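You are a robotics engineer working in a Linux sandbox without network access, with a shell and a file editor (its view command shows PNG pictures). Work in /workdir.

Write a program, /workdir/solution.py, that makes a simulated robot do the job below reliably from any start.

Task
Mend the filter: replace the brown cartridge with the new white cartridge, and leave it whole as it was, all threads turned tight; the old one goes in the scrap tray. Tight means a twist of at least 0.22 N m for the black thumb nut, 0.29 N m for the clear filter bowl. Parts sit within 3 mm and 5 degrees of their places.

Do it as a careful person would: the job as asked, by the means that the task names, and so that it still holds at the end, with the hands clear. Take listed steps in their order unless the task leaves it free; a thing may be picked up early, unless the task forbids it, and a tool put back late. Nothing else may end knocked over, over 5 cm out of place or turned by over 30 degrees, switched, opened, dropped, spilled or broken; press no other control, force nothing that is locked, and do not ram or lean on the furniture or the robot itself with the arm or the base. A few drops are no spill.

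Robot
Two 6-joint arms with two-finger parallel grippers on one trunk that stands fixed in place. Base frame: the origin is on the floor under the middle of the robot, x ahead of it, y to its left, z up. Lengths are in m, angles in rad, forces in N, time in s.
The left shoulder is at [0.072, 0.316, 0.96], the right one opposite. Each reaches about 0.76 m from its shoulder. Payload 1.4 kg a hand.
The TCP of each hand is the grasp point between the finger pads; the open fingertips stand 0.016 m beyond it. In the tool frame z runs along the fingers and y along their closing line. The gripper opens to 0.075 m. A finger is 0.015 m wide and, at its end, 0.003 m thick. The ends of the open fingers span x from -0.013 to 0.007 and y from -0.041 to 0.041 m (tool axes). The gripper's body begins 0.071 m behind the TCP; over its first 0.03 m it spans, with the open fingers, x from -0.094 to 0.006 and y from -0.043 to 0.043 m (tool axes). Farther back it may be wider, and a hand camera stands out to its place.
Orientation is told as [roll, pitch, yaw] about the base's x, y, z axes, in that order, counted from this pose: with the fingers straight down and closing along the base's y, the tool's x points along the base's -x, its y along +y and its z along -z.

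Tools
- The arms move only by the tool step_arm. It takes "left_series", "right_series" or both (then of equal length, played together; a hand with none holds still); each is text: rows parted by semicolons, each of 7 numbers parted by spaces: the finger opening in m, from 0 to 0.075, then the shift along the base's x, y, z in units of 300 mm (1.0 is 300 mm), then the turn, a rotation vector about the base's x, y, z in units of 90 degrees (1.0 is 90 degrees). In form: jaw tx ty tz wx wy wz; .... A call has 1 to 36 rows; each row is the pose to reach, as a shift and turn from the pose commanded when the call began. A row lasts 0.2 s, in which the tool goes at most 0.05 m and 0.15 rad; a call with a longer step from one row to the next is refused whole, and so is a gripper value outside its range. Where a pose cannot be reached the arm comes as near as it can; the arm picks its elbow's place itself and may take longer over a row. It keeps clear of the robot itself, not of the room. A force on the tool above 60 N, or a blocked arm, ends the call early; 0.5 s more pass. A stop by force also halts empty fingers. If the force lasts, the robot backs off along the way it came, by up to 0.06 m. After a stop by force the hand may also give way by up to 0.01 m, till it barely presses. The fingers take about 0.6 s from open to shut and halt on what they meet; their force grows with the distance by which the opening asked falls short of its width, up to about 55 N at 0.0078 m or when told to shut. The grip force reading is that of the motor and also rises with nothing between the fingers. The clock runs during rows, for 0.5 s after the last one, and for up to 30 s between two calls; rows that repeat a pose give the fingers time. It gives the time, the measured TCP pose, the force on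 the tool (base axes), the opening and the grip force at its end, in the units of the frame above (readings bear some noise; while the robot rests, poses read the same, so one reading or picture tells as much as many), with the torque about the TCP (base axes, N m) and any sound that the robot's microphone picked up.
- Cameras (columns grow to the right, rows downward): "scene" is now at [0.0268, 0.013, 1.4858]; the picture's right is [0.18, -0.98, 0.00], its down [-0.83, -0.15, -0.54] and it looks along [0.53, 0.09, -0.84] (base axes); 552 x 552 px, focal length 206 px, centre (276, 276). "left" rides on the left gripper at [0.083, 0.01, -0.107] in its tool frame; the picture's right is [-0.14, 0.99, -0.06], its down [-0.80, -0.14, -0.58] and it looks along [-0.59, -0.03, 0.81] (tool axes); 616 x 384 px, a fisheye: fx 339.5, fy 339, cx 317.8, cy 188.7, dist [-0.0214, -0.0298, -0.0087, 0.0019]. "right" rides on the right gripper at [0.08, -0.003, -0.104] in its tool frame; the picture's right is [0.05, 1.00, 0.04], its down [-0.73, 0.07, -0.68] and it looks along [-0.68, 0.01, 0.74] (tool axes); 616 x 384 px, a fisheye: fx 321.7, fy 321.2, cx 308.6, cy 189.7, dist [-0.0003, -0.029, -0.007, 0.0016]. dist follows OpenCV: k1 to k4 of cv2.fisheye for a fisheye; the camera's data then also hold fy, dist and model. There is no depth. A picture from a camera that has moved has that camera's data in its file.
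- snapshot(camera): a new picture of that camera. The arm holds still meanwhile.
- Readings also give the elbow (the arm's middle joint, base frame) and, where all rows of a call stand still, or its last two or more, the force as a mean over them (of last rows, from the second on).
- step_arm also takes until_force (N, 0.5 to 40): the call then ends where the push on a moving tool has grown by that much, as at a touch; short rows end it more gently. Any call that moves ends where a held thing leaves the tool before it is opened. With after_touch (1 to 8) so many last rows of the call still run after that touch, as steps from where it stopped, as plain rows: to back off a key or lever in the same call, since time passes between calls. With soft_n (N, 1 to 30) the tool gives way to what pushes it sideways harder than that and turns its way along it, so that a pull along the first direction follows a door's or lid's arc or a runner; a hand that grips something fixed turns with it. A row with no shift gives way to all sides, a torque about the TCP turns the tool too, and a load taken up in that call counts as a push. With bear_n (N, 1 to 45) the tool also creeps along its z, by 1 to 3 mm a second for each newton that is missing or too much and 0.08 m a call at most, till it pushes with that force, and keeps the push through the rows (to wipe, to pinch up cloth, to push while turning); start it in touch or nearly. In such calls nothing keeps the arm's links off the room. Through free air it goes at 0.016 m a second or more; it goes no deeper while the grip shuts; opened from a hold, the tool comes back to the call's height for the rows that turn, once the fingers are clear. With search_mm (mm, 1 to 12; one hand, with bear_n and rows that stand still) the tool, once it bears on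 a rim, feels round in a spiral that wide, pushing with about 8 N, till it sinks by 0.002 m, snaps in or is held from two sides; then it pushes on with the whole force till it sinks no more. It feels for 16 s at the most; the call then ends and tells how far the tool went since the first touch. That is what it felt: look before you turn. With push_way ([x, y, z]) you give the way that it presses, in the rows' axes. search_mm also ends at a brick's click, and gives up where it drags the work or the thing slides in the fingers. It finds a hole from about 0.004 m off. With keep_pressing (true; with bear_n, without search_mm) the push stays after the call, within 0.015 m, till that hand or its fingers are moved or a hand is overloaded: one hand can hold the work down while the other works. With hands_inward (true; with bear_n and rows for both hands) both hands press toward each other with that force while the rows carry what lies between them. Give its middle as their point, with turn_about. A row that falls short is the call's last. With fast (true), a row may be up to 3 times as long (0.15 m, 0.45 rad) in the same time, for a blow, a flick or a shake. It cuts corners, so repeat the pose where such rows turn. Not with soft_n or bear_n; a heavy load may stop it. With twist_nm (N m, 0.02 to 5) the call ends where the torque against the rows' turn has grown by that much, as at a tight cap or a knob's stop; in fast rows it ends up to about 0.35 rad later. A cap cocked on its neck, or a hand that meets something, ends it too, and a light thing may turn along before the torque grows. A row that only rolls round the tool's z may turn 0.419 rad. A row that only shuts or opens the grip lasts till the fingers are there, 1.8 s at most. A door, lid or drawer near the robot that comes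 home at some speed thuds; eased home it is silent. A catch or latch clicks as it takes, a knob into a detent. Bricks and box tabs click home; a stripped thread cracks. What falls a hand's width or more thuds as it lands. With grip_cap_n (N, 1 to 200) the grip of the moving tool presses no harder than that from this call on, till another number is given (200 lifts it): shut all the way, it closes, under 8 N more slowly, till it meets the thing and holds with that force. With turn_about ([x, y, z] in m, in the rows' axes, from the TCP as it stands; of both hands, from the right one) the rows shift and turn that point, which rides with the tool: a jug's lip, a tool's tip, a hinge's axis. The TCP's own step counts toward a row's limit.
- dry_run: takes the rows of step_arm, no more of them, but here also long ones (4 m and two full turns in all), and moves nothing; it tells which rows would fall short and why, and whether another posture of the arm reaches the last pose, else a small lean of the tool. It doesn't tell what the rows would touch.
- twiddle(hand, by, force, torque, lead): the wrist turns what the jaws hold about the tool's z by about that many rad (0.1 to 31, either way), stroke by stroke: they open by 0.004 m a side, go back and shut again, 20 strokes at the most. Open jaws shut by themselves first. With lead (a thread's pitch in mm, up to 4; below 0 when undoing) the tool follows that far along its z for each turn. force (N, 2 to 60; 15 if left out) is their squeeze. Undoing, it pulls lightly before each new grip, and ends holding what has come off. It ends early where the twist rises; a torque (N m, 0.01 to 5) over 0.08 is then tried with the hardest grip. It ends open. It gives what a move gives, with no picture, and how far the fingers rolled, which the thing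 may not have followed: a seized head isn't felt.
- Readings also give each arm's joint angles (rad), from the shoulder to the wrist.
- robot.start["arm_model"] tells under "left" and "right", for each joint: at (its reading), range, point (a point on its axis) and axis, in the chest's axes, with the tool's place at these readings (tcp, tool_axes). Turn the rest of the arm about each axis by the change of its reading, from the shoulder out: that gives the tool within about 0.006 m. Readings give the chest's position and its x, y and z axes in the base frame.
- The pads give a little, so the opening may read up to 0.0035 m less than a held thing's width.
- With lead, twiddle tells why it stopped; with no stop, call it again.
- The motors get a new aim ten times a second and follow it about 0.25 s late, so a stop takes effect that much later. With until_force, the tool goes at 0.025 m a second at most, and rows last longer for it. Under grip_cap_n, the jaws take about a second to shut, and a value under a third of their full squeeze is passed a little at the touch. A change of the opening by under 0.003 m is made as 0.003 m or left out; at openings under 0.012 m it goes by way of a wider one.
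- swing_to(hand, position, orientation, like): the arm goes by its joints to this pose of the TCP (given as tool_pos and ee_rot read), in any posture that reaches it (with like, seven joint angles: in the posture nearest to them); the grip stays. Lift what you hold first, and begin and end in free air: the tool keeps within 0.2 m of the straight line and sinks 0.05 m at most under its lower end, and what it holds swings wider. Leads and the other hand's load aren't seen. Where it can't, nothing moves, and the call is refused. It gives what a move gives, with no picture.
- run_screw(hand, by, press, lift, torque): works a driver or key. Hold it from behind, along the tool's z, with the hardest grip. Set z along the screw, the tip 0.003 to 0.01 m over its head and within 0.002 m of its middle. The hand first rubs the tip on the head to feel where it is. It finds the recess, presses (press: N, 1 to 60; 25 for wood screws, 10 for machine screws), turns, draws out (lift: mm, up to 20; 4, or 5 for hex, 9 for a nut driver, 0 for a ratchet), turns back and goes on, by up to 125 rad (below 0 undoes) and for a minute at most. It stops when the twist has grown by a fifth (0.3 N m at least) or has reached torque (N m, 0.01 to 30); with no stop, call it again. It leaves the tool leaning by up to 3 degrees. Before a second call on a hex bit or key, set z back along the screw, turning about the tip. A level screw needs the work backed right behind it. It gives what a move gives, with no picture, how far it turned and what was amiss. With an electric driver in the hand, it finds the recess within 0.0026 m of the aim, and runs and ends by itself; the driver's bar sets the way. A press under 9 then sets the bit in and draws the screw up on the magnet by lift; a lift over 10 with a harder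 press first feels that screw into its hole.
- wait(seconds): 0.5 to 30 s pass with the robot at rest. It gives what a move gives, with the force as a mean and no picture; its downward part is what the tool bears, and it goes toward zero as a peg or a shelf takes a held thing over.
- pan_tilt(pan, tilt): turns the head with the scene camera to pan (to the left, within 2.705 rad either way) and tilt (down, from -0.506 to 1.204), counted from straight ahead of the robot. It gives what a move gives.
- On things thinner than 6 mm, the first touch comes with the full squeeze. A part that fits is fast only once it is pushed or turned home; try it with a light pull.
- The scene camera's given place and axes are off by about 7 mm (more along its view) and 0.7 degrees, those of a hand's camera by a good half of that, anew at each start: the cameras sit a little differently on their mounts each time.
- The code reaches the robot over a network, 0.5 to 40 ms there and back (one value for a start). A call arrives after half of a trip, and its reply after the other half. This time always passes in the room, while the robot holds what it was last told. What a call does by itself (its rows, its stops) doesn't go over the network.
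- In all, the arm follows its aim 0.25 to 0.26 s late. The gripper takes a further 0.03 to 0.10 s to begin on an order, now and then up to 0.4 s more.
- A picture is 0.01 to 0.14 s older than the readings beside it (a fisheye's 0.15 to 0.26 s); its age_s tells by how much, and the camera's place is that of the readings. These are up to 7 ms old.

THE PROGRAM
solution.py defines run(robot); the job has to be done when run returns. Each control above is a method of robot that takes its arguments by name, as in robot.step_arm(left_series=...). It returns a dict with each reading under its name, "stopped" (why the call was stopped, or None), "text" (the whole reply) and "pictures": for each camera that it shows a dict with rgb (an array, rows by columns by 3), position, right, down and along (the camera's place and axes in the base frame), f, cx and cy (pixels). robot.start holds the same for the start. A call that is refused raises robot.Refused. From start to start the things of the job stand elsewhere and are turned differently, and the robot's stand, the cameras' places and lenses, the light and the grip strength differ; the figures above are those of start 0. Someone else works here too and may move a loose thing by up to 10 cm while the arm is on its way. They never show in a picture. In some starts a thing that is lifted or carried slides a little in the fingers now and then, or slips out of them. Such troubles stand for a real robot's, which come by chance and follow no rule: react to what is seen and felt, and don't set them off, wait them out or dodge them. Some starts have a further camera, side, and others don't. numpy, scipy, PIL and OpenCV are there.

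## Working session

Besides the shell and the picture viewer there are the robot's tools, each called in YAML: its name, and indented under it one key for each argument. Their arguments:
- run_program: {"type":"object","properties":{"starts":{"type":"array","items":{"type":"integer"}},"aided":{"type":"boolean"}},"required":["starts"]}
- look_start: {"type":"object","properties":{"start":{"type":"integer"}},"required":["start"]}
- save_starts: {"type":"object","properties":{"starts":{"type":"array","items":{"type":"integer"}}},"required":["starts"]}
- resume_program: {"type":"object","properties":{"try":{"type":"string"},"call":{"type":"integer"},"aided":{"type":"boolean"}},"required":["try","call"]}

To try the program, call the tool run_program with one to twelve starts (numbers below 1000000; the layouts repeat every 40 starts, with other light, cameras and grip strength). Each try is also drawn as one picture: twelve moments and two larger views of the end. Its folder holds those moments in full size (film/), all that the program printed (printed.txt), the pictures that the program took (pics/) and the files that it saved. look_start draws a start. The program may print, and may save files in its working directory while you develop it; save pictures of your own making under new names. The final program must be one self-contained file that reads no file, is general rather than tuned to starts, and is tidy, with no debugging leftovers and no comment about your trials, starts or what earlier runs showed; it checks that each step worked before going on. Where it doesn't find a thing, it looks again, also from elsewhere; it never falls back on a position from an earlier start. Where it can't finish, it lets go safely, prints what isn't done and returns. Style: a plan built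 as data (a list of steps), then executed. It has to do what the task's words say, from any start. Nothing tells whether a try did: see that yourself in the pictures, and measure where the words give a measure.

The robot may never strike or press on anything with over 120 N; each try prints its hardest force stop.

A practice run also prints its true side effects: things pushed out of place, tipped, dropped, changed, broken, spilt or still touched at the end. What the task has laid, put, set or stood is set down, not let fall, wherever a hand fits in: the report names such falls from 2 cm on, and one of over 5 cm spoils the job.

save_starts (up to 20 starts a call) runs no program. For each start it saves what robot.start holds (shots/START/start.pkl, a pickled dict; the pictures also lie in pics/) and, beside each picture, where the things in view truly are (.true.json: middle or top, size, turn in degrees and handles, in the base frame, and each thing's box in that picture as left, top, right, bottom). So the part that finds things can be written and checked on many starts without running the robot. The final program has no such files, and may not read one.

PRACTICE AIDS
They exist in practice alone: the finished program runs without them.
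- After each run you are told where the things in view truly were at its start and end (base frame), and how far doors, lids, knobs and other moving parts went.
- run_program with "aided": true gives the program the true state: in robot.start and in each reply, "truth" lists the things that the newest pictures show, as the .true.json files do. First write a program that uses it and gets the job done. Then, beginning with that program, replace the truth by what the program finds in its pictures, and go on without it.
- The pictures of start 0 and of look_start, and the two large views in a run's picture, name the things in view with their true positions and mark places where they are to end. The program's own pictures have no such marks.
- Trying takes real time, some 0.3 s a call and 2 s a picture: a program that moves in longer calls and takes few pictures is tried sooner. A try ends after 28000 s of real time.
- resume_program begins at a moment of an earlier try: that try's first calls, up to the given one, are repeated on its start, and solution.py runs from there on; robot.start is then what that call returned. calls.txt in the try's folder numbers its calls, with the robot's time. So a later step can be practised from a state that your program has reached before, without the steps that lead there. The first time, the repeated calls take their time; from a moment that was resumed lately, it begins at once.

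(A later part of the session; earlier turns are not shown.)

```bash
cd /workdir && cat src/a_base.py src/b_model.py src/c_belief.py
```

```text
from collections import namedtuple
from copy import deepcopy
from functools import lru_cache

import cv2
import numpy as np
from scipy.spatial.transform import Rotation

UP = np.array([0.0, 0.0, 1.0])
EYE = np.eye(3)
FINGERS_DOWN = np.diag([-1.0, 1.0, -1.0])
JOINTS = [0, 1, 3, 4, 5, 6]  # the readings list one joint that does not move
OPEN = 0.075
PLATE = np.array([0.152, 0.405, 0.9])  # the front left corner of the plate that bears the arms


class Trouble(Exception):
    """A step did not have the effect that it should have."""


# --------------------------------------------------------------------------
# Geometry
# --------------------------------------------------------------------------

def turn(vector):
    """The rotation matrix of a rotation vector."""
    return cv2.Rodrigues(np.asarray(vector, float))[0]


def turn_vector(matrix):
    return Rotation.from_matrix(matrix).as_rotvec()


def frame(rotation=EYE, position=(0.0, 0.0, 0.0)):
    pose = np.eye(4)
    pose[:3, :3], pose[:3, 3] = rotation, position
    return pose


def nudge(six):
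    """The pose of a shift and a rotation vector."""
    return frame(turn(six[3:]), six[:3])


def inverse(pose):
    return frame(pose[:3, :3].T, -pose[:3, :3].T @ pose[:3, 3])


def apply(pose, points):
    return np.asarray(points) @ pose[:3, :3].T + pose[:3, 3]


def offset(start, end):
    """The shift and the rotation vector from one pose to another, in the base's axes."""
    return np.r_[end[:3, 3] - start[:3, 3], turn_vector(end[:3, :3] @ start[:3, :3].T)]


def between(start, end, share):
    way = offset(start, end) * share
    return frame(turn(way[3:]) @ start[:3, :3], start[:3, 3] + way[:3])


def shifted(pose, shift):
    return frame(pose[:3, :3], pose[:3, 3] + shift)


def spun(pose, centre, angle):
    """The pose turned about the upright line through centre."""
    rotation = turn(UP * angle)
    return frame(rotation, centre - rotation @ centre) @ pose


def pointing(yaw, pitch=0.0):
    """Tool axes with the fingers down, then tipped outward by pitch, then yawed."""
    return turn(UP * yaw) @ turn([0, -pitch, 0]) @ FINGERS_DOWN


def heading(vector):
    return np.arctan2(vector[1], vector[0])


def yaw_of(tool):
    return heading(np.cross(tool[:3, 1], UP))


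def level(angle):
    """The level direction with this heading."""
    return np.array([np.cos(angle), np.sin(angle), 0.0])


def wrapped(angle, period=2 * np.pi):
    return (angle + period / 2) % period - period / 2


def norm(vectors):
    return np.linalg.norm(vectors, axis=-1)


def unit(vectors):
    return vectors / (norm(vectors)[..., None] + 1e-12)


class Chain:
    """The kinematics of one arm."""

    def __init__(self, start, side):
        model, chest = start["arm_model"][side], np.array(start["chest position"])
        self.at = np.array(model["at"])[JOINTS]
        self.low, self.high = np.array(model["range"])[JOINTS].T
        self.points = np.array(model["point"])[JOINTS] + chest
        self.axes = unit(np.array(model["axis"])[JOINTS])
        self.tool = frame(turn(turn_vector(np.array(model["tool_axes"]).T)), model["tcp"] + chest)
        self.base = self.points[0]

    def links(self, joints):
        """The tool pose, and a point on and the direction of each joint's axis."""
        rotation, shift = EYE, np.zeros(3)
        points, axes = np.empty((6, 3)), np.empty((6, 3))
        for i in range(6):
            points[i], axes[i] = rotation @ self.points[i] + shift, rotation @ self.axes[i]
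            rotation = rotation @ turn(self.axes[i] * (joints[i] - self.at[i]))
            shift = points[i] - rotation @ self.points[i]
        return frame(rotation, shift) @ self.tool, points, axes

    def forward(self, joints):
        return self.links(joints)[0]

    def jacobian(self, joints):
        pose, points, axes = self.links(joints)
        return np.vstack([np.cross(axes, pose[:3, 3] - points).T, axes.T])

    def solve(self, pose, joints=None):
        """The joints that give a tool pose, or None where it is out of reach."""
        if joints is None:
            joints = np.array([heading(pose[:3, 3] - self.base) * self.axes[0, 2], 0.7, 1.6, 0.7, 1.57, 0.0])
        scale = np.repeat([1.0, 0.3], 3)
        for _ in range(25):
            now = self.forward(joints)
            error = scale * offset(now, pose)
            if norm(error) < 1e-5:
                return joints
            slope = scale[:, None] * self.jacobian(joints)
            step = np.linalg.solve(slope.T @ slope + 1e-5 * np.eye(6), slope.T @ error)
            joints = np.clip(joints + step * min(1, 0.5 / np.abs(step).max()), self.low, self.high)
        return None

    def weight_torques(self, joints):
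        """Roughly what the arm's own weight puts on each joint."""
        pose, points, axes = self.links(joints)
        lever = np.cross(axes, UP)
        masses = [(1.0, points[2], 2), (1.2, points[3], 3), (0.9, apply(pose, [-0.044, 0, -0.12]), 5)]
        return sum(9.8 * mass * ((at - points) * lever).sum(1) * (np.arange(6) < borne_by)
                   for mass, at, borne_by in masses)


class Picture:
    """A camera's picture with its lens model."""

    def __init__(self, data):
        self.rgb = np.asarray(data["rgb"], np.float32)
        axes = np.array([data["right"], data["down"], data["along"]]).T
        self.pose = frame(turn(turn_vector(axes)), data["position"])
        self.focal = np.array([data["f"], data.get("fy", data["f"])])
        self.centre = np.array([data["cx"], data["cy"]]) - 0.5
        self.dist = data["dist"] if data.get("model") == "fisheye" else None
        self.covered = np.zeros(self.rgb.shape[:2], np.uint8)  # where the robot is in the way
        self.tone = cv2.GaussianBlur(np.log(self.rgb + 25), (0, 0), 0.7)

    def _stretch(self, angle):
        return 1 + sum(k * angle ** (2 * i + 2) for i, k in enumerate(self.dist))

    def pixels(self, points):
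        """Where points, given in the camera's axes, show."""
        if self.dist is None:
            return self.centre + self.focal * points[..., :2] / np.maximum(points[..., 2:], 1e-3)
        off_axis = norm(points[..., :2]) + 1e-12
        angle = np.minimum(np.arctan2(off_axis, points[..., 2]), 1.4)
        return self.centre + self.focal * points[..., :2] * (angle * self._stretch(angle) / off_axis)[..., None]

    def rays(self, pixels):
        """The lines of sight through pixels, in the camera's axes."""
        flat = (np.asarray(pixels, float) - self.centre) / self.focal
        radius = norm(flat) + 1e-12
        angle = np.arctan(radius)
        if self.dist is not None:
            for _ in range(8):
                angle = np.minimum(radius / self._stretch(angle), 1.4)
        return np.concatenate([flat * (np.sin(angle) / radius)[..., None], np.cos(angle)[..., None]], -1)

    def shows(self, pixels, margin=4):
        size = np.array(self.rgb.shape[1::-1])
        inside = np.all((pixels >= margin) & (pixels <= size - 1 - margin), axis=-1)
        return inside & (self.dist is None or norm((pixels - self.centre) / self.focal) < 0.95)


def sample(image, pixels):
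    """The image's values at a two-dimensional array of pixel positions."""
    pixels = np.asarray(pixels, np.float32)
    return cv2.remap(image, pixels[..., 0], pixels[..., 1], cv2.INTER_LINEAR, borderMode=cv2.BORDER_REPLICATE)


# --------------------------------------------------------------------------
# Shapes of the parts (in m at nominal size, z from each part's foot)
# --------------------------------------------------------------------------

NOTHING, BRASS, BLUE, BLACK, BROWN, WHITE, GLASS = range(7)
ALONG_PORTS = frame(np.array([[0.0, 0, 1], [1, 0, 0], [0, 1, 0]]), [0, 0, 0.016])

# A round or six-sided prism along the z of its own frame.
Solid = namedtuple("Solid", "colour radius low high bore sides frame", defaults=(0.0, 0, np.eye(4)))


def cartridge(colour):
    return [Solid(BLUE, 0.0193, 0.0, 0.0051, 0.007), Solid(colour, 0.0192, 0.0051, 0.053),
            Solid(BLUE, 0.0193, 0.053, 0.0581, 0.007)]


SHAPES = {
    "head": [Solid(BRASS, 0.0343, 0.0, 0.0331), Solid(BLACK, 0.027, 0.0331, 0.0334), Solid(BRASS, 0.0221, 0.0334, 0.0446),
             Solid(WHITE, 0.0051, 0.0446, 0.1015), Solid(BRASS, 0.003, 0.1015, 0.1137)],
    "ports": [Solid(BRASS, 0.0179, 0.032, 0.0484, 0, 6, ALONG_PORTS),
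              Solid(BRASS, 0.0179, -0.0484, -0.032, 0, 6, ALONG_PORTS),
              Solid(BRASS, 0.0122, 0.0484, 0.0644, 0, 0, ALONG_PORTS),
              Solid(BRASS, 0.0122, -0.0644, -0.0484, 0, 0, ALONG_PORTS)],
    "old": cartridge(BROWN),
    "new": cartridge(WHITE),
    "nut": [Solid(BLACK, 0.009, 0.0, 0.0039), Solid(BLACK, 0.0133, 0.0039, 0.0143, 0.004)],
    "bowl": [Solid(BLUE, 0.0283, 0.0, 0.015, 0.0245), Solid(GLASS, 0.0279, 0.015, 0.093)],
}
TITLES = {"head": "filter", "old": "brown cartridge", "new": "white cartridge", "nut": "thumb nut", "bowl": "bowl"}

# The outline of a finger as its hand's camera sees it (tool axes, y from the pad).
FINGER_BACK = np.array([[0.0055, 0.0029, 0.0165], [0.0058, 0.0075, -0.0109],
                        [0.0063, 0.0230, -0.0489], [0.0064, 0.0244, -0.0565]])
FINGER_PAD = np.array([[0.0055, 0.0, 0.0165], [-0.0055, 0.0, 0.0165],
                       [-0.0263, 0.0005, -0.0075], [-0.0491, 0.0023, -0.0325]])
FINGER_ROOT = np.array([[x, y, z] for x in (0.007, -0.1) for y in (0.0, 0.024) for z in (-0.05, -0.068)])
RAIL = np.array([[x, y, z] for x in (0.009, -0.1) for y in (-0.045, 0.0, 0.045) for z in (-0.056, -0.09)])

Edges = namedtuple("Edges", "owner points tangents")


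def length(name):
    return SHAPES[name][-1].high


def line_samples(start, end, spacing):
    count = max(1, int(round(norm(end - start) / spacing)))
    steps = (np.arange(count)[:, None] + 0.5) / count
    return start + steps * (end - start), np.tile(unit(end - start), (count, 1))


def solid_edges(solid, eye, spacing):
    """Points and tangents on a solid's rims and on its outline as seen from eye."""
    pieces = []
    if solid.sides:
        angles = np.arange(solid.sides + 1) * 2 * np.pi / solid.sides
    else:
        eye = apply(inverse(solid.frame), eye)
        reach = norm(eye[:2])
        angles = heading(eye) + np.arccos(min(1.0, solid.radius / reach)) * np.array([-1, 1])
    corners = solid.radius * np.c_[np.cos(angles), np.sin(angles), 0 * angles]
    for corner in corners[:solid.sides or 2]:
        pieces.append(line_samples(corner + UP * solid.low, corner + UP * solid.high, spacing))
    for height in () if solid.colour == GLASS else (solid.low, solid.high):
        if solid.sides:
            pieces += [line_samples(a + UP * height, b + UP * height, spacing) for a, b in zip(corners, corners[1:])]
            continue
        for radius in filter(None, (solid.radius, solid.bore)):
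            around = np.linspace(0, 2 * np.pi, max(8, int(2 * np.pi * radius / spacing)), endpoint=False)
            ring = np.c_[np.cos(around), np.sin(around), 0 * around]
            pieces.append((ring * radius + UP * height, np.cross(UP, ring)))
    points, tangents = map(np.vstack, zip(*pieces))
    return apply(solid.frame, points), tangents @ solid.frame[:3, :3].T


def solid_hits(solid, eye, rays):
    """How far along each ray from eye the solid is met, inf where it is not."""
    eye, rays = apply(inverse(solid.frame), eye), rays @ solid.frame[:3, :3] + 1e-12
    nearest = np.full(len(rays), np.inf)
    angles = (np.arange(solid.sides) + 0.5) * 2 * np.pi / max(solid.sides, 1)
    normals = np.c_[np.cos(angles), np.sin(angles)]
    apothem = solid.radius * np.cos(np.pi / solid.sides) if solid.sides else solid.radius

    def width(at):
        return (at[:, :2] @ normals.T).max(1) if solid.sides else norm(at[:, :2])

    depths = [(height - eye[2]) / rays[:, 2] for height in (solid.low, solid.high)]
    depths += [(apothem - eye[:2] @ normal) / (rays[:, :2] @ normal) for normal in normals]
    if not solid.sides:
        a, b = (rays[:, :2] ** 2).sum(1), rays[:, :2] @ eye[:2]
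        for radius, side in ((solid.radius, -1), (solid.bore, 1)):
            square = b * b - a * (eye[:2] @ eye[:2] - radius ** 2)
            depths.append(np.where(square > 0, (side * np.sqrt(np.abs(square)) - b) / a, -1))
    for depth in depths:
        at = eye + rays * depth[:, None]
        across = width(at)
        on = ((depth > 0) & (across <= apothem + 1e-7) & (across >= solid.bore - 1e-7)
              & (at[:, 2] >= solid.low - 1e-7) & (at[:, 2] <= solid.high + 1e-7))
        nearest = np.where(on, np.minimum(nearest, depth), nearest)
    return nearest


def cast(placed, rays):
    """The depth and colour of what each ray meets; placed maps parts into the camera's axes."""
    depth, colour = np.full(len(rays), np.inf), np.full(len(rays), NOTHING)
    for name, pose in placed.items():
        back = np.linalg.inv(pose)
        for solid in SHAPES[name]:
            if solid.colour != GLASS:
                hit = solid_hits(solid, back[:3, 3], rays @ back[:3, :3].T)
                colour[hit < depth] = solid.colour
                depth = np.minimum(depth, hit)
    return depth, colour


def part_edges(names, placed, focal):
    """Those edges of some parts that no part hides, about three pixels apart."""
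    found = []
    for owner, name in enumerate(names):
        pose = placed[name]
        eye = np.linalg.inv(pose)[:3, 3]
        for solid in SHAPES[name]:
            points, tangents = solid_edges(solid, eye, 3 * norm(eye) / focal)
            found.append((np.full(len(points), owner), points, tangents, apply(pose, points)))
    owner, points, tangents, seen = map(np.concatenate, zip(*found))
    visible = cast(placed, unit(seen))[0] > norm(seen) - 0.0012
    return Edges(owner[visible], points[visible], tangents[visible])


def finger_points(points, side, gap):
    return (points + [0, gap / 2, 0]) * [1, side, 1]


def finger_edges(gap):
    lines = [finger_points(outline, side, gap) for side in (1, -1)
             for outline in (FINGER_BACK, FINGER_PAD[1:], np.array([FINGER_BACK[0], FINGER_PAD[0]]))]
    pieces = [line_samples(a, b, 0.0015) for line in lines for a, b in zip(line, line[1:])]
    points, tangents = map(np.vstack, zip(*pieces))
    return Edges(np.zeros(len(points), int), points, tangents)


def hand_mask(picture, tool, gap, grow):
    """The pixels that a gripper covers; tool is its pose in the camera's axes."""
    mask = np.zeros(picture.rgb.shape[:2], np.uint8)
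    tip = np.vstack([FINGER_BACK[:2], FINGER_PAD[:3], FINGER_BACK[1] * [1, 0, 1]])
    wedge = np.vstack([FINGER_BACK[1:], FINGER_PAD[2:], FINGER_BACK[1:] * [1, 0, 1]])
    blocks = [finger_points(block, side, gap) for side in (1, -1) for block in (tip, wedge, FINGER_ROOT)]
    for block in blocks + [RAIL]:
        seen = apply(tool, (block[:, None] + block[None]).reshape(-1, 3) / 2)
        if seen[:, 2].min() > 0:
            cv2.fillConvexPoly(mask, cv2.convexHull(picture.pixels(seen).round().astype(np.int32)), 1)
    return cv2.dilate(mask, cv2.getStructuringElement(cv2.MORPH_ELLIPSE, (2 * grow + 1, 2 * grow + 1))) > 0


# --------------------------------------------------------------------------
# What is known of the arms and the parts: one Kalman filter over all of it
# --------------------------------------------------------------------------

# How a real arm may differ from its readings: a first guess and its spread.
ARM_ERRORS = {
    "zero": (0.0, [0.015, 0.02, 0.025, 0.04, 0.03, 0.04]),
    "sag": (0.0, [1e-6, 0.002, 0.003, 0.02, 0.02, 1e-6]),
    "backlash": ([0.002, 0.0, 0.0, 0.002, 0.002, 0.004], 0.002),
    "wrist": (0.0, [0.002] * 3 + [0.015] * 3),
    "mount": (0.0, [0.0025, 0.0025, 0.0055, 0.004, 0.004, 0.004]),
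    "play": (0.0, [0.0015, 0.0015, 0.002, 0.003, 0.002, 0.003]),
}

Posture = namedtuple("Posture", "joints sense gap")  # sense: the way that each joint last moved


def seat(six):
    """A part's pose from its shift, its lean about x and y, and its yaw."""
    return frame(turn([six[3], six[4], 0]) @ turn(UP * six[5]), six[:3])


def unseat(pose):
    axis = np.cross(UP, pose[:3, 2])
    lean = unit(axis) * np.arctan2(norm(axis), pose[2, 2])
    return np.r_[pose[:3, 3], lean[:2], heading(turn(-lean) @ pose[:3, 0])]


class Belief:
    """Each part hangs on a parent: the table, another part or a hand."""

    def __init__(self, chains):
        self.chains = chains
        self.postures, self.mounts, self.slots = {}, {}, {}
        self.parents = {name: "table" for name in SHAPES if name != "ports"}
        sizes = {"table": 1, "size": 1, "home": 6, **{name: 6 for name in self.parents},
                 **{(side, error): 6 for side in chains for error in ARM_ERRORS}}
        for (key, size), end in zip(sizes.items(), np.cumsum(list(sizes.values()))):
            self.slots[key] = np.arange(end - size, end)
        self.mean, self.cov = np.zeros(end), np.zeros((end, end))
        self.reset("table", 0.74, 0.01)
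        self.reset("size", 1.0, 0.03)
        for side in chains:
            for error, (mean, spread) in ARM_ERRORS.items():
                self.reset((side, error), mean, spread)

    def get(self, key, state=None):
        return (self.mean if state is None else state)[self.slots[key]]

    @property
    def table(self):
        return self.get("table")[0]

    @property
    def size(self):
        return self.get("size")[0]

    def reset(self, key, mean, spread, which=slice(None)):
        slot = self.slots[key][which]
        self.mean[slot] = mean
        self.cov[slot, :] = self.cov[:, slot] = 0
        self.cov[slot, slot] = np.square(spread)

    def loosen(self, key, spread):
        self.cov[self.slots[key], self.slots[key]] += np.square(spread)

    def put(self, name, parent, mean, spread):
        self.parents[name] = parent
        self.reset(name, mean, spread)

    def adopt(self, fit):
        self.mean, self.cov = fit.mean.copy(), fit.cov.copy()

    def moved(self, side, posture):
        """Take new readings; the play that was seen at the last ones fades with the way."""
        if side in self.postures:
            way = np.abs(posture.joints - self.postures[side].joints)
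            turned = np.abs(posture.sense - self.postures[side].sense)
            kept = np.exp(-0.01 - way / 0.6 - way.max() / 2 - 0.15 * turned)
            slot = self.slots[side, "play"]
            self.mean[slot] *= kept
            self.cov[slot, :] *= kept[:, None]
            self.cov[:, slot] *= kept
            self.loosen((side, "play"), ARM_ERRORS["play"][1] * np.sqrt(1 - kept ** 2))
        self.postures[side] = posture

    def tool(self, side, state=None, joints=None, sense=None):
        """Where a tool truly is at its readings, or would be at others."""
        chain = self.chains[side]
        joints = self.postures[side].joints if joints is None else joints
        sense = self.postures[side].sense if sense is None else sense
        zero, sag, backlash, wrist, _, play = (self.get((side, error), state) for error in ARM_ERRORS)
        true = joints + zero + sag * chain.weight_torques(joints) - backlash * sense + play
        return chain.forward(true) @ nudge(wrist)

    def camera(self, side, state=None):
        return self.tool(side, state) @ self.mount(side, state)

    def mount(self, side, state=None):
        return self.mounts[side] @ nudge(self.get((side, "mount"), state))

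    def pose(self, name, state=None):
        """The pose of a part, or of the frame that a parent gives to its parts."""
        if name == "table":
            return frame(EYE, UP * self.get("table", state))
        if name in self.chains:
            return self.tool(name, state) @ frame(FINGERS_DOWN)
        name = "head" if name == "ports" else name
        parent, six = self.parents[name], self.get(name, state)
        if parent in self.parents:
            six[:3] *= self.get("size", state)
        return self.pose(parent, state) @ seat(six)

    def point(self, name, height=0.0):
        """The point on a part's axis at a nominal height over its foot."""
        return apply(self.pose(name), UP * height * self.size)

    def middle(self, name):
        return self.point(name, length(name) / 2)

    def borne_by(self, parent):
        """All the parts that hang on a parent, also by way of others."""
        children = [name for name in SHAPES if self.parents.get(name, "head") == parent]
        return [name for child in children for name in (child, *self.borne_by(child))]

    def lineage(self, name):
        """The slots on which a pose depends."""
        if name in self.chains:
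            return {(name, error) for error in ARM_ERRORS}
        name = "head" if name == "ports" else name
        return {"table"} if name == "table" else {name, "size"} | self.lineage(self.parents[name])

    def slope(self, function, keys, state):
        """A function's value and its derivative by the state."""
        value = function(state)
        slope = np.zeros(value.shape + state.shape)
        for index in np.concatenate([self.slots[key] for key in keys]):
            near = state.copy()
            near[index] += 1e-6
            slope[..., index] = (function(near) - value) / 1e-6
        return value, slope

    def hang(self, name, parent):
        """Give a part a new parent, leaving it where it is."""
        def relative(state):
            return unseat(inverse(self.pose(parent, state)) @ self.pose(name, state))

        value, slope = self.slope(relative, self.lineage(name) | self.lineage(parent), self.mean)
        change = np.eye(len(self.mean))
        change[self.slots[name]] = slope
        self.mean[self.slots[name]], self.parents[name] = value, parent
        self.cov = change @ self.cov @ change.T

    def mark_home(self):
        """Keep where the filter stands, so that it shares in all that is learnt later."""
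        change = np.eye(len(self.mean))
        change[self.slots["home"]] = change[self.slots["head"]]
        self.mean, self.cov = change @ self.mean, change @ self.cov @ change.T

    @property
    def home(self):
        return self.pose("table") @ seat(self.get("home"))

    def posterior(self, state, slopes, errors, weights):
        """Mean and covariance, given measurements that were linearised at state."""
        weighted = slopes.T * weights
        cov = np.linalg.solve(np.eye(len(state)) + self.cov @ weighted @ slopes, self.cov)
        return self.mean + cov @ weighted @ (errors + slopes @ (state - self.mean)), (cov + cov.T) / 2

    def measure(self, function, keys, measured, spread):
        value, slope = self.slope(function, keys, self.mean)
        weights = np.ones(len(value)) / np.square(spread)
        self.mean, self.cov = self.posterior(self.mean, slope, measured - value, weights)
```

```bash
cd /workdir && cat src/d_sight.py src/e_arm.py src/f_bench.py
```

```text
# --------------------------------------------------------------------------
# Fitting the shapes' edges to a hand camera's picture
# --------------------------------------------------------------------------

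BLUENESS = np.array([-0.6, -0.4, 1.0], np.float32)
DARKNESS = np.array([-0.35, -0.45, -0.2], np.float32)
ANY, BLUER, DARKER = range(3)  # what changes across an edge, along its normal

Fit = namedtuple("Fit", "score mean cov count")


def edge_response(kind, across, along):
    """How much the tone's gradients across and along an edge look like its kind, 0 to 1."""
    if kind == ANY:
        strength = norm(across) - norm(along)
    else:
        channel = BLUENESS if kind == BLUER else DARKNESS
        strength = (2.5 if kind == BLUER else 1.5) * (across @ channel - np.abs(along @ channel))
    strength = np.maximum(strength, 0) ** 2
    return strength / (strength + 0.05 ** 2)


class Outline:
    """The edges that the camera should see, as a function of the belief's state."""

    def __init__(self, belief, picture, side, names, state):
        self.picture, self.state = picture, state
        gap = belief.postures[side].gap

        def placed(at, which=names):
            if not which:
                return inverse(belief.mount(side, at))[None]
            back, size = inverse(belief.camera(side, at)), frame(EYE * belief.get("size", at))
            return np.array([back @ belief.pose(name, at) @ size for name in which])

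        keys = belief.lineage(side).union(*map(belief.lineage, names)) if names else [(side, "mount")]
        poses, slopes = belief.slope(placed, keys, state)
        parts = dict(zip(SHAPES, placed(state, SHAPES)))
        edges = part_edges(names, parts, picture.focal[0]) if names else finger_edges(gap)
        points = np.c_[edges.points, np.ones(len(edges.points))]
        seen = np.einsum("nij,nj->ni", poses[edges.owner, :3], points)
        tangents = np.einsum("nij,nj->ni", poses[edges.owner, :3, :3], edges.tangents)
        pixels = picture.pixels(seen)
        run = picture.pixels(seen + 1e-3 * tangents) - pixels
        normals = unit(run)[:, ::-1] * [1, -1]
        keep = picture.shows(pixels) & (seen[:, 2] > 0.02)
        ahead, behind = pixels + 1.5 * normals, pixels - 1.5 * normals
        if names:
            hidden = hand_mask(picture, inverse(belief.mount(side, state)), gap, 3) | (picture.covered > 0)
            keep &= sample(hidden.astype(np.float32), pixels[None])[0] < 0.5
            ahead, behind = (cast(parts, picture.rays(at))[1] for at in (ahead, behind))
            blue = (ahead == BLUE) * 1 - (behind == BLUE)
            dark = np.isin(ahead, (BLACK, BROWN)) * 1 - np.isin(behind, (BLACK, BROWN))
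            worth = np.where(ahead == behind, 0.4, 1.0)
        else:
            hidden = hand_mask(picture, poses[0], gap, 0)
            inside = cv2.GaussianBlur(hidden.astype(np.float32), (0, 0), 2)
            dark = np.sign(sample(inside, ahead[None]) - sample(inside, behind[None]))[0]
            blue, worth, hidden = 0 * dark, np.abs(dark), hidden & False
        normals *= np.where(np.where(blue != 0, blue, dark) < 0, -1, 1)[:, None]
        worth = worth * np.minimum(1, norm(run) * norm(seen) / (1e-3 * picture.focal[0]))
        self.hidden, self.owner = hidden, edges.owner[keep]
        self.kinds = np.where(blue != 0, BLUER, np.where(dark != 0, DARKER, ANY))[keep]
        self.seen, self.normals, self.worth = seen[keep], normals[keep], worth[keep]
        self.motion = np.einsum("nijs,nj->nis", slopes[self.owner, :3], points[keep])
        lens = np.stack([picture.pixels(self.seen + 1e-5 * axis) - pixels[keep] for axis in EYE], -1) / 1e-5
        self.flow = lens @ self.motion

    def pixels(self, state):
        return self.picture.pixels(self.seen + self.motion @ (state - self.state))

    def shifts(self, reach, count):
        """The best few shifts of the whole outline over the picture."""
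        pixels = self.pixels(self.state).round().astype(int)
        low, high = np.maximum(pixels.min(0) - reach, 0), pixels.max(0) + reach + 1
        window = np.s_[low[1]:high[1], low[0]:high[0]]
        down, right = np.gradient(cv2.GaussianBlur(self.picture.tone[window], (0, 0), 0.8), axis=(0, 1))
        octants = np.round(heading(self.normals.T) * 8 / np.pi).astype(int) % np.where(self.kinds == ANY, 8, 16)
        total = np.zeros((2 * reach + 1, 2 * reach + 1), np.float32)
        for kind, octant in set(zip(self.kinds, octants)):
            cos, sin = np.float32([np.cos(octant * np.pi / 8), np.sin(octant * np.pi / 8)])
            response = edge_response(kind, cos * right + sin * down, cos * down - sin * right)
            response[self.hidden[window]] = 0.15
            response = np.pad(cv2.dilate(response, np.ones((3, 3))), reach, constant_values=0.15)
            for i in np.flatnonzero((self.kinds == kind) & (octants == octant)):
                x, y = pixels[i] - low
                total += response[y:y + 2 * reach + 1, x:x + 2 * reach + 1] * self.worth[i] * (1 + (kind != ANY))
        total = cv2.GaussianBlur(total, (0, 0), 1.0)
        peaks = np.argwhere(total == cv2.dilate(total, np.ones((9, 9))))
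        return peaks[np.argsort(-total[tuple(peaks.T)])[:count], ::-1] - reach

    def match(self, state, slack):
        """How far each edge lies from the picture's, in pixels, and how well that one suits it."""
        steps = np.arange(-2.5 * slack - 2, 2.5 * slack + 2.1, 0.5)
        lines = self.pixels(state)[:, None] + steps[:, None] * self.normals[:, None]
        aside = (self.normals[:, ::-1] * [1, -1])[:, None]
        before, middle, after = (sample(self.picture.tone, lines + k * aside) for k in (-1, 0, 1))
        tone = (before + middle + after) / 3
        across, along = 2 * np.gradient(tone, axis=1), (after - before) / 2
        suits = np.zeros(across.shape[:2])
        for kind in (ANY, BLUER, DARKER):
            suits[self.kinds == kind] = edge_response(kind, across[self.kinds == kind], along[self.kinds == kind])
        contrast = cv2.GaussianBlur(norm(across * np.exp(tone)), (5, 1), 1.0)
        rise, fall = contrast[:, 1:-1] - contrast[:, :-2], contrast[:, 1:-1] - contrast[:, 2:]
        appeal = suits[:, 1:-1] * contrast[:, 1:-1] ** 0.3 * ((rise >= 0) & (fall > 0))
        rows, best = np.arange(len(appeal)), (appeal * np.exp(-0.5 * (steps[1:-1] / (1.5 * slack)) ** 2)).argmax(1)
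        rise, fall = rise[rows, best], fall[rows, best]
        errors = steps[best + 1] + 0.25 * np.clip((rise - fall) / (rise + fall + 1e-9), -1, 1)
        return errors, suits[rows, best + 1] * (appeal[rows, best] > 0)

    def refine(self, belief, state, slacks):
        slopes = np.einsum("ni,nis->ns", self.normals, self.flow)
        for slack in slacks:
            errors, suits = self.match(state, slack)
            trust = self.worth * suits / (1 + (errors / slack) ** 2) ** 2
            state, cov = belief.posterior(state, slopes, errors, trust / max(slack, 1.5) ** 2)
        score = (self.worth * suits * np.exp(-0.5 * errors ** 2)).sum() / self.worth.sum()
        return Fit(score, state, cov, self.worth.sum())


def fit_outline(belief, picture, side, names, tries=3):
    """The belief that explains the picture best; without names, the fingers are fitted."""
    outline = Outline(belief, picture, side, names, belief.mean)
    best = Fit(0.0, belief.mean, belief.cov, outline.worth.sum())
    if best.count < 10:
        return best
    flow = outline.flow.mean(0)
    doubt = np.sqrt(np.linalg.eigvalsh(flow @ belief.cov @ flow.T).max())
    for shift in outline.shifts(int(np.clip(4 * doubt, 5, 220)), tries):
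        state = belief.posterior(belief.mean, flow, shift, np.ones(2))[0]
        for slacks in ((3, 3, 2, 2, 1.5), (1.5, 1, 1, 0.8, 0.8)):
            near = Outline(belief, picture, side, names, state)
            if near.worth.sum() < max(10, 0.4 * outline.worth.sum()):
                break
            fit = near.refine(belief, state, slacks)
            state = fit.mean
        else:
            best = max(best, fit, key=lambda each: each.score)
    return best


# --------------------------------------------------------------------------
# Moving the soft arms
# --------------------------------------------------------------------------

TRAIL = np.array([0.0055, 0.018, 0.014, 0.010, 0.011, 0.0115])  # friction keeps a joint so far behind its aim
STIFFNESS = np.array([80.0, 80.0, 80.0, 10.0, 10.0, 10.0])
NEGLIGIBLE = np.array([0.0015, 0.0015, 0.002, 0.002, 0.003, 0.005])
SLUGGISH = np.array([0.0, 0.0, 0.0, 0.5, 0.5, 0.5])  # the wrist follows later, by so much of a row
NO_LOAD = np.zeros(6)
PULL = np.r_[UP, 0, 0, 0]  # a load of one newton upward


class Arm:
    """One arm: its readings, what it was last told, and the aims that take it along a path."""

    def __init__(self, start, side, belief):
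        self.side, self.belief, self.chain = side, belief, belief.chains[side]
        self.joints = np.array(start[f"{side}_joint angles"])[JOINTS]
        self.sense, self.bias, self.trail = np.zeros(6), np.zeros(6), TRAIL.copy()
        self.read(start)
        self.aim, self.jaw = self.joints, self.gap
        self.burden, self.pictures = NO_LOAD, 0
        belief.mounts[side] = inverse(self.chain.forward(self.joints)) @ Picture(start["pictures"][side]).pose

    def read(self, reply):
        rotation = Rotation.from_euler("xyz", reply[f"{self.side}_ee_rot"]).as_matrix() @ FINGERS_DOWN
        joints = np.array(reply[f"{self.side}_joint angles"])[JOINTS]
        weights = np.repeat([4.0, 1.0], 3)  # of the pose's readings against the joints'
        error = weights * offset(self.chain.forward(joints), frame(rotation, reply[f"{self.side}_tool_pos"]))
        slope = weights[:, None] * self.chain.jacobian(joints)
        self.pass_through(joints + np.linalg.solve(slope.T @ slope + np.eye(6), slope.T @ error))
        self.gap = float(np.clip(reply[f"{self.side}_finger_gap"], 0, OPEN))
        self.belief.moved(self.side, Posture(self.joints, self.sense, self.gap))

    def pass_through(self, joints):
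        self.sense = np.clip(self.sense + (joints - self.joints) / 0.003, -1, 1)
        self.joints = joints

    @property
    def pose(self):
        return self.belief.tool(self.side)

    @property
    def part(self):
        """The part in this hand, or None."""
        return next(iter(self.belief.borne_by(self.side)), None)

    def solve(self, pose, near=None):
        """The readings at which the tool would truly be at a pose, or None."""
        joints = self.chain.solve(pose, near)
        for _ in range(2):
            if joints is not None:
                sense = np.clip(self.sense + (joints - self.joints) / 0.003, -1, 1)
                error = inverse(self.belief.tool(self.side, None, joints, sense)) @ self.chain.forward(joints)
                joints = self.chain.solve(pose @ error, joints)
        return joints

    def path(self, poses):
        path = [self.joints]
        for pose in poses:
            path.append(self.solve(pose, path[-1]))
            if path[-1] is None:
                raise Trouble(f"the {self.side} hand cannot reach {np.round(pose[:3, 3], 3)}")
        return path[1:]

    def give(self, joints, load):
        """How far the joints give while the tool exerts a force and a torque."""
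        return self.chain.jacobian(joints).T @ load / STIFFNESS

    def aims(self, path, load=NO_LOAD):
        """Aims that lead the joints along a path, against their friction and a load."""
        aims, at = [], self.joints
        for joints, following in zip(path, path[1:] + path[-1:]):
            driven = np.abs(joints - at) > NEGLIGIBLE
            lead = self.bias + driven * np.sign(joints - at) * self.trail + SLUGGISH * (following - joints)
            aims.append(joints + lead + self.give(joints, load + self.burden))
            at = np.where(driven, joints, at)
        return aims

    def learn(self, sense):
        """Take from a move through free air how far the joints trail, and what a load adds."""
        surprise = self.aim - self.joints - self.bias - sense * self.trail - self.give(self.joints, self.burden)
        if self.burden.any():
            per_newton = self.give(self.joints, PULL) * np.abs(sense)
            more = 0.7 * surprise @ per_newton / (per_newton @ per_newton + 1e-5)
            self.burden = PULL * np.clip(self.burden[2] + more, 2, 14)
            surprise = surprise - more * per_newton
        surprise = np.clip(surprise, -0.01, 0.01) * np.abs(sense)
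        self.bias += 0.25 * surprise
        self.trail = np.clip(self.trail + 0.15 * surprise * sense, 0.4 * TRAIL, 1.8 * TRAIL)


class Rig:
    """The robot with both arms; every reply updates their readings."""

    def __init__(self, robot):
        self.robot = robot
        self.belief = Belief({side: Chain(robot.start, side) for side in ("left", "right")})
        self.left, self.right = (Arm(robot.start, side, self.belief) for side in ("left", "right"))
        self.reply = robot.start
        self.bench = self.station = None
        self.lost, self.overviews = {"head", "new"}, 0

    def other(self, arm):
        return self.right if arm is self.left else self.left

    def call(self, control, **arguments):
        try:
            self.reply = getattr(self.robot, control)(**arguments)
        except self.robot.Refused as refusal:
            raise Trouble(f"{control} was refused: {refusal}") from refusal
        self.left.read(self.reply)
        self.right.read(self.reply)
        return self.reply

    def play(self, series, jaws=None, **options):
        """Send each arm's aims, as many for each, cut into rows that are short enough."""
        jaws = {arm: (jaws or {}).get(arm, [arm.jaw] * len(aims)) for arm, aims in series.items()}
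        poses = {arm: [arm.chain.forward(np.clip(aim, arm.chain.low, arm.chain.high)) for aim in [arm.aim] + aims]
                 for arm, aims in series.items()}
        ways = np.array([[offset(a, b) for a, b in zip(each, each[1:])] for each in poses.values()])
        ways /= 3 if options.get("fast") else 1
        counts = np.maximum(norm(ways[..., :3]) / 0.048, norm(ways[..., 3:]) / 0.147).max(0).astype(int) + 1
        rows = {arm: [(None, each[0])] + [(jaw, between(a, b, (k + 1) / count)) for a, b, count, jaw
                                          in zip(each, each[1:], counts, jaws[arm]) for k in range(count)]
                for arm, each in poses.items()}
        units = np.repeat([0.3, np.pi / 2], 3)
        for arm, aims in series.items():
            arm.aim, arm.jaw = np.clip(aims[-1], arm.chain.low, arm.chain.high), jaws[arm][-1]
        for first in range(0, counts.sum(), 36):
            texts = {f"{arm.side}_series": ";".join(
                " ".join(f"{value:.6f}" for value in (jaw, *offset(each[first][1], pose) / units))
                for jaw, pose in each[first + 1:first + 37]) for arm, each in rows.items()}
            stopped = self.call("step_arm", **texts, **options)["stopped"]
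            if stopped:
                for arm in series:
                    arm.aim = arm.joints
                raise Trouble(stopped)

    def follow(self, arm, path, load=NO_LOAD, rest=0):
        """Take an arm along a path of joint readings; tell which way each joint was driven last."""
        aims = arm.aims(path, load)
        for joints in path[:-1]:
            arm.pass_through(joints)
        self.play({arm: aims + aims[-1:] * rest})
        return np.round((aims[-1] - path[-1] - arm.bias - arm.give(path[-1], load + arm.burden)) / arm.trail)

    def glide(self, arm, pose, stride=0.03, load=NO_LOAD, rest=0):
        """Take a tool straight to a pose, so far in each row."""
        start = arm.pose
        way = offset(start, pose)
        count = int(max(norm(way[:3]) / stride, norm(way[3:]) / 0.12)) + 1
        return self.follow(arm, arm.path([between(start, pose, (k + 1) / count) for k in range(count)]), load, rest)

    def reach(self, arm, pose, within=0.004, stride=0.03):
        """Go through free air to a pose, come to rest, and correct what friction has left."""
        tip = apply(inverse(arm.pose), self.belief.point(arm.part)) if arm.part else np.zeros(3)
        for _ in range(6):
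            arm.learn(self.glide(arm, pose, stride, rest=3))
            if norm((apply(pose, tip) - apply(arm.pose, tip)) * [1, 1, 0.4]) < within:
                return

    def relax(self, arm, load=NO_LOAD):
        """Have an arm that touches something exert no more than a load."""
        self.follow(arm, [arm.joints], load)

    def set_jaw(self, arm, gap, force=200):
        arm.jaw = min(gap, OPEN)
        self.play({arm: [arm.aim]}, grip_cap_n=force)


# --------------------------------------------------------------------------
# The table as seen from above
# --------------------------------------------------------------------------

CELL = 0.004
GRID = np.dstack(np.meshgrid(np.arange(-0.1, 0.9, CELL), np.arange(-0.86, 0.86, CELL)))
TRAY_RIM, TRAY_FLOOR, MAT_TOP, LEAFLET_HEIGHT = 0.025, 0.004, 0.009, 0.29


def cells(points):
    return (np.asarray(points)[..., :2] - GRID[0, 0]) / CELL


def look_up(field, points):
    return sample(field, cells(np.atleast_2d(points))[None])[0]


def disc(radius):
    return cv2.getStructuringElement(cv2.MORPH_ELLIPSE, (2 * round(radius / CELL) + 1,) * 2)


def blurred(field, radius):
    return cv2.filter2D(field.astype(np.float32), -1, disc(radius) / disc(radius).sum())


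def distance_to(mask):
    """Each cell's distance from the mask, below zero within it."""
    outside, inside = (cv2.distanceTransform(np.uint8(each), cv2.DIST_L2, 5) for each in (~mask, mask))
    return (outside - inside) * CELL


def patches(mask, radius):
    """The parts of a mask that are wider than a disc, the largest first."""
    count, labels = cv2.connectedComponents(cv2.morphologyEx(np.uint8(mask), cv2.MORPH_OPEN, disc(radius)))
    return sorted((labels == label for label in range(1, count)), key=np.sum, reverse=True)


def hull(masks):
    filled = np.zeros(GRID.shape[:2], np.uint8)
    if masks:
        cv2.fillConvexPoly(filled, cv2.convexHull(cv2.findNonZero(np.uint8(np.any(masks, 0)))), 1)
    return filled > 0


def peaks(field, least, count):
    """The places of a field's highest tops."""
    tops = (field == cv2.dilate(field, disc(0.025))) & (field > least)
    return list(GRID[tops][np.argsort(-field[tops])[:count]])


class TopView:
    """A picture's colours, laid out on a level; red and blue are told against green."""

    def __init__(self, picture, height):
        points = np.dstack([GRID, np.full(GRID.shape[:2], height)])
        pixels = picture.pixels(apply(inverse(picture.pose), points))
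        tone = np.log(cv2.GaussianBlur(sample(picture.rgb, pixels), (0, 0), 0.8) + 8)
        self.red, self.blue, self.light = tone[..., 0] - tone[..., 1], tone[..., 2] - tone[..., 1], tone.mean(2)
        eye = picture.pose[:3, 3]
        at_plate = eye + (points - eye) * max(0.0, eye[2] - PLATE[2]) / (eye[2] - height)
        self.plate = (at_plate[..., 0] < PLATE[0] + 0.01) & (np.abs(at_plate[..., 1]) < PLATE[1] + 0.01)
        self.shown = picture.shows(pixels, 1) & (sample(picture.covered, pixels) == 0)

    def scrap_tray(self):
        """The cells of the red tray."""
        redness = np.where(self.shown, self.red + 0.6 * self.blue, 0)
        smooth = blurred(redness, 0.05)
        away = norm(GRID - peaks(smooth, -np.inf, 1)[0])
        around = np.percentile(redness[(away > 0.13) & (away < 0.17)], 80)
        found = hull(patches((redness > (smooth.max() + around) / 2) & (away < 0.15), 0.004)[:1])
        if smooth.max() < around + 0.12 or not 0.008 < found.sum() * CELL ** 2 < 0.04:
            raise Trouble("the scrap tray is not to be seen")
        return found


def filter_places(picture, height, likely):
    """Where a dark column with a blue top and a blue collar stands on something brass."""
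    foot, collar, waist, cap = (TopView(picture, height + up) for up in (0.01, 0.04, 0.055, 0.095))
    darkness = blurred(waist.light, 0.1) - (blurred(waist.light, 0.012) + blurred(cap.light, 0.02)) / 2
    blue = np.minimum(blurred(cap.blue, 0.016), cv2.dilate(blurred(collar.blue, 0.008), disc(0.028)))
    contrast = np.minimum(blue - blurred(foot.blue, 0.1), blue - cv2.erode(foot.blue, disc(0.05)) - 0.3)
    return peaks(np.float32(np.maximum(darkness, 0) * contrast * likely * cap.shown), 0.04, 3)


def cap_places(picture, height, likely):
    """Where something as blue and as wide as a cartridge's cap is at a height."""
    view = TopView(picture, height)
    blueness = blurred(view.blue - view.red, 0.012)
    standing_out = cv2.morphologyEx(blueness, cv2.MORPH_TOPHAT, disc(0.04))
    return peaks(np.where((standing_out > 0.1) & likely & view.shown, blueness + standing_out, -9), -8, 3)


def nut_places(picture, height, likely):
    """Where something small and black is."""
    view = TopView(picture, height)
    darkness = cv2.morphologyEx(blurred(view.light + view.red, 0.008), cv2.MORPH_BLACKHAT, disc(0.024))
    return peaks(darkness * (likely & view.shown), 0.25, 3)


class Bench:
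    """Where the table is bare, and how far each place is from the trays, the leaflet and the walls."""

    def __init__(self, picture, height):
        view = TopView(picture, height)
        from_tray, open_view = distance_to(view.scrap_tray()), view.shown & ~view.plate
        tint = np.dstack([view.red, view.blue])
        tint -= np.median(tint[view.plate & view.shown & (np.abs(GRID[..., 1]) < 0.25)], 0)
        warmth = tint[..., 0] - tint[..., 1]
        beside_tray = (np.abs(from_tray - 0.04) < 0.025) & (warmth > 0.3) & open_view
        if beside_tray.sum() < 100:
            raise Trouble("the table is not to be seen")
        wood_tint, wood_light = np.median(tint[beside_tray], 0), np.median(view.light[beside_tray])
        likeness = (tint @ [1, 1j]) / (wood_tint @ [1, 1j])
        woody = (likeness.real > 0.62) & (np.abs(np.angle(likeness)) < 0.4) & (view.light > wood_light - 0.9)
        woody &= open_view
        along, depth = self.table_axes(view.light, woody, open_view, from_tray)
        wood = np.any([piece for piece in patches(woody & (depth > 0) & (from_tray > 0), 0.008)
                       if piece.sum() * CELL ** 2 > 0.008], 0)
        self.top = hull([wood])
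        self.from_walls = np.float32(np.minimum(along - along[wood].min(), along[wood].max() - along))

        self.filter_places = filter_places(
            picture, height, open_view & (distance_to(self.top) < -0.02) & (blurred(wood, 0.1) > 0.25))
        if not self.filter_places:
            raise Trouble("the filter is not to be seen")
        eye, place = picture.pose[:3, 3], self.filter_places[0]
        tip = eye[:2] + (place - eye[:2]) * (eye[2] - height) / (eye[2] - height - 0.13)
        behind_filter = hull([norm(GRID - place) < 0.085, norm(GRID - tip) < 0.055])

        other = open_view & (depth > 0) & (self.from_walls > 0.02) & ~woody & ~behind_filter & (from_tray > 0.01)
        self.mat = hull(patches(other & (warmth < 0) & self.top, 0.012)[:1])
        self.from_mat = distance_to(self.mat) - 0.01
        self.from_leaflet = distance_to(hull(patches(other & (self.from_mat > 0.005) & self.top, 0.012)[:1]))
        self.from_edges = -distance_to((wood | (behind_filter & self.top)) & ~view.plate)
        self.tray = np.full(2, np.inf)
        self.lay_tray(picture, height)

    @staticmethod
    def table_axes(light, woody, open_view, from_tray):
        """Each cell's place along the wood's grain, and how far it lies behind the front edge."""
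        by_y, by_x = np.gradient(light)
        grain = np.angle(((by_x + 1j * by_y) ** 2)[distance_to(woody) < -0.02].sum()) / 2
        nearer = cells(GRID - 3 * CELL * level(grain)[:2])
        drop = woody * np.clip(light - sample(np.where(open_view, light, 9), nearer) - 0.25, 0, 0.3)
        edges = []
        for angle in grain + np.linspace(-0.1, 0.1, 21):
            rows = np.round((GRID @ level(angle)[:2] + 1) / CELL).astype(int)
            strength = np.bincount(rows.ravel(), drop.ravel())[:rows[from_tray < 0].min() + 3]
            edges.append((strength.max(), angle, strength.argmax() * CELL - 1))
        _, angle, edge = max(edges)
        return GRID @ level(angle + np.pi / 2)[:2], GRID @ level(angle)[:2] - edge + CELL

    def floor(self, place):
        """How high over the table a thing stands at a place."""
        if look_up(self.from_tray, place) < 0:
            return TRAY_FLOOR
        return MAT_TOP if look_up(self.from_mat, place) < -0.005 else 0.0

    def lay_tray(self, picture, height):
        """Take the tray's place from a picture; a small shift is the cameras' error, and so holds for all."""
        tray = TopView(picture, height + TRAY_RIM / 2).scrap_tray()
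        shift = GRID[tray].mean(0) - self.tray
        if norm(shift) < 0.04:
            for field in (self.from_walls, self.from_edges, self.from_mat, self.from_leaflet):
                field[:] = sample(field, cells(GRID - shift))
        self.tray, self.from_tray = GRID[tray].mean(0), distance_to(tray)
        self.bare = np.min([self.from_edges, self.from_tray, self.from_mat, self.from_leaflet], 0)
```

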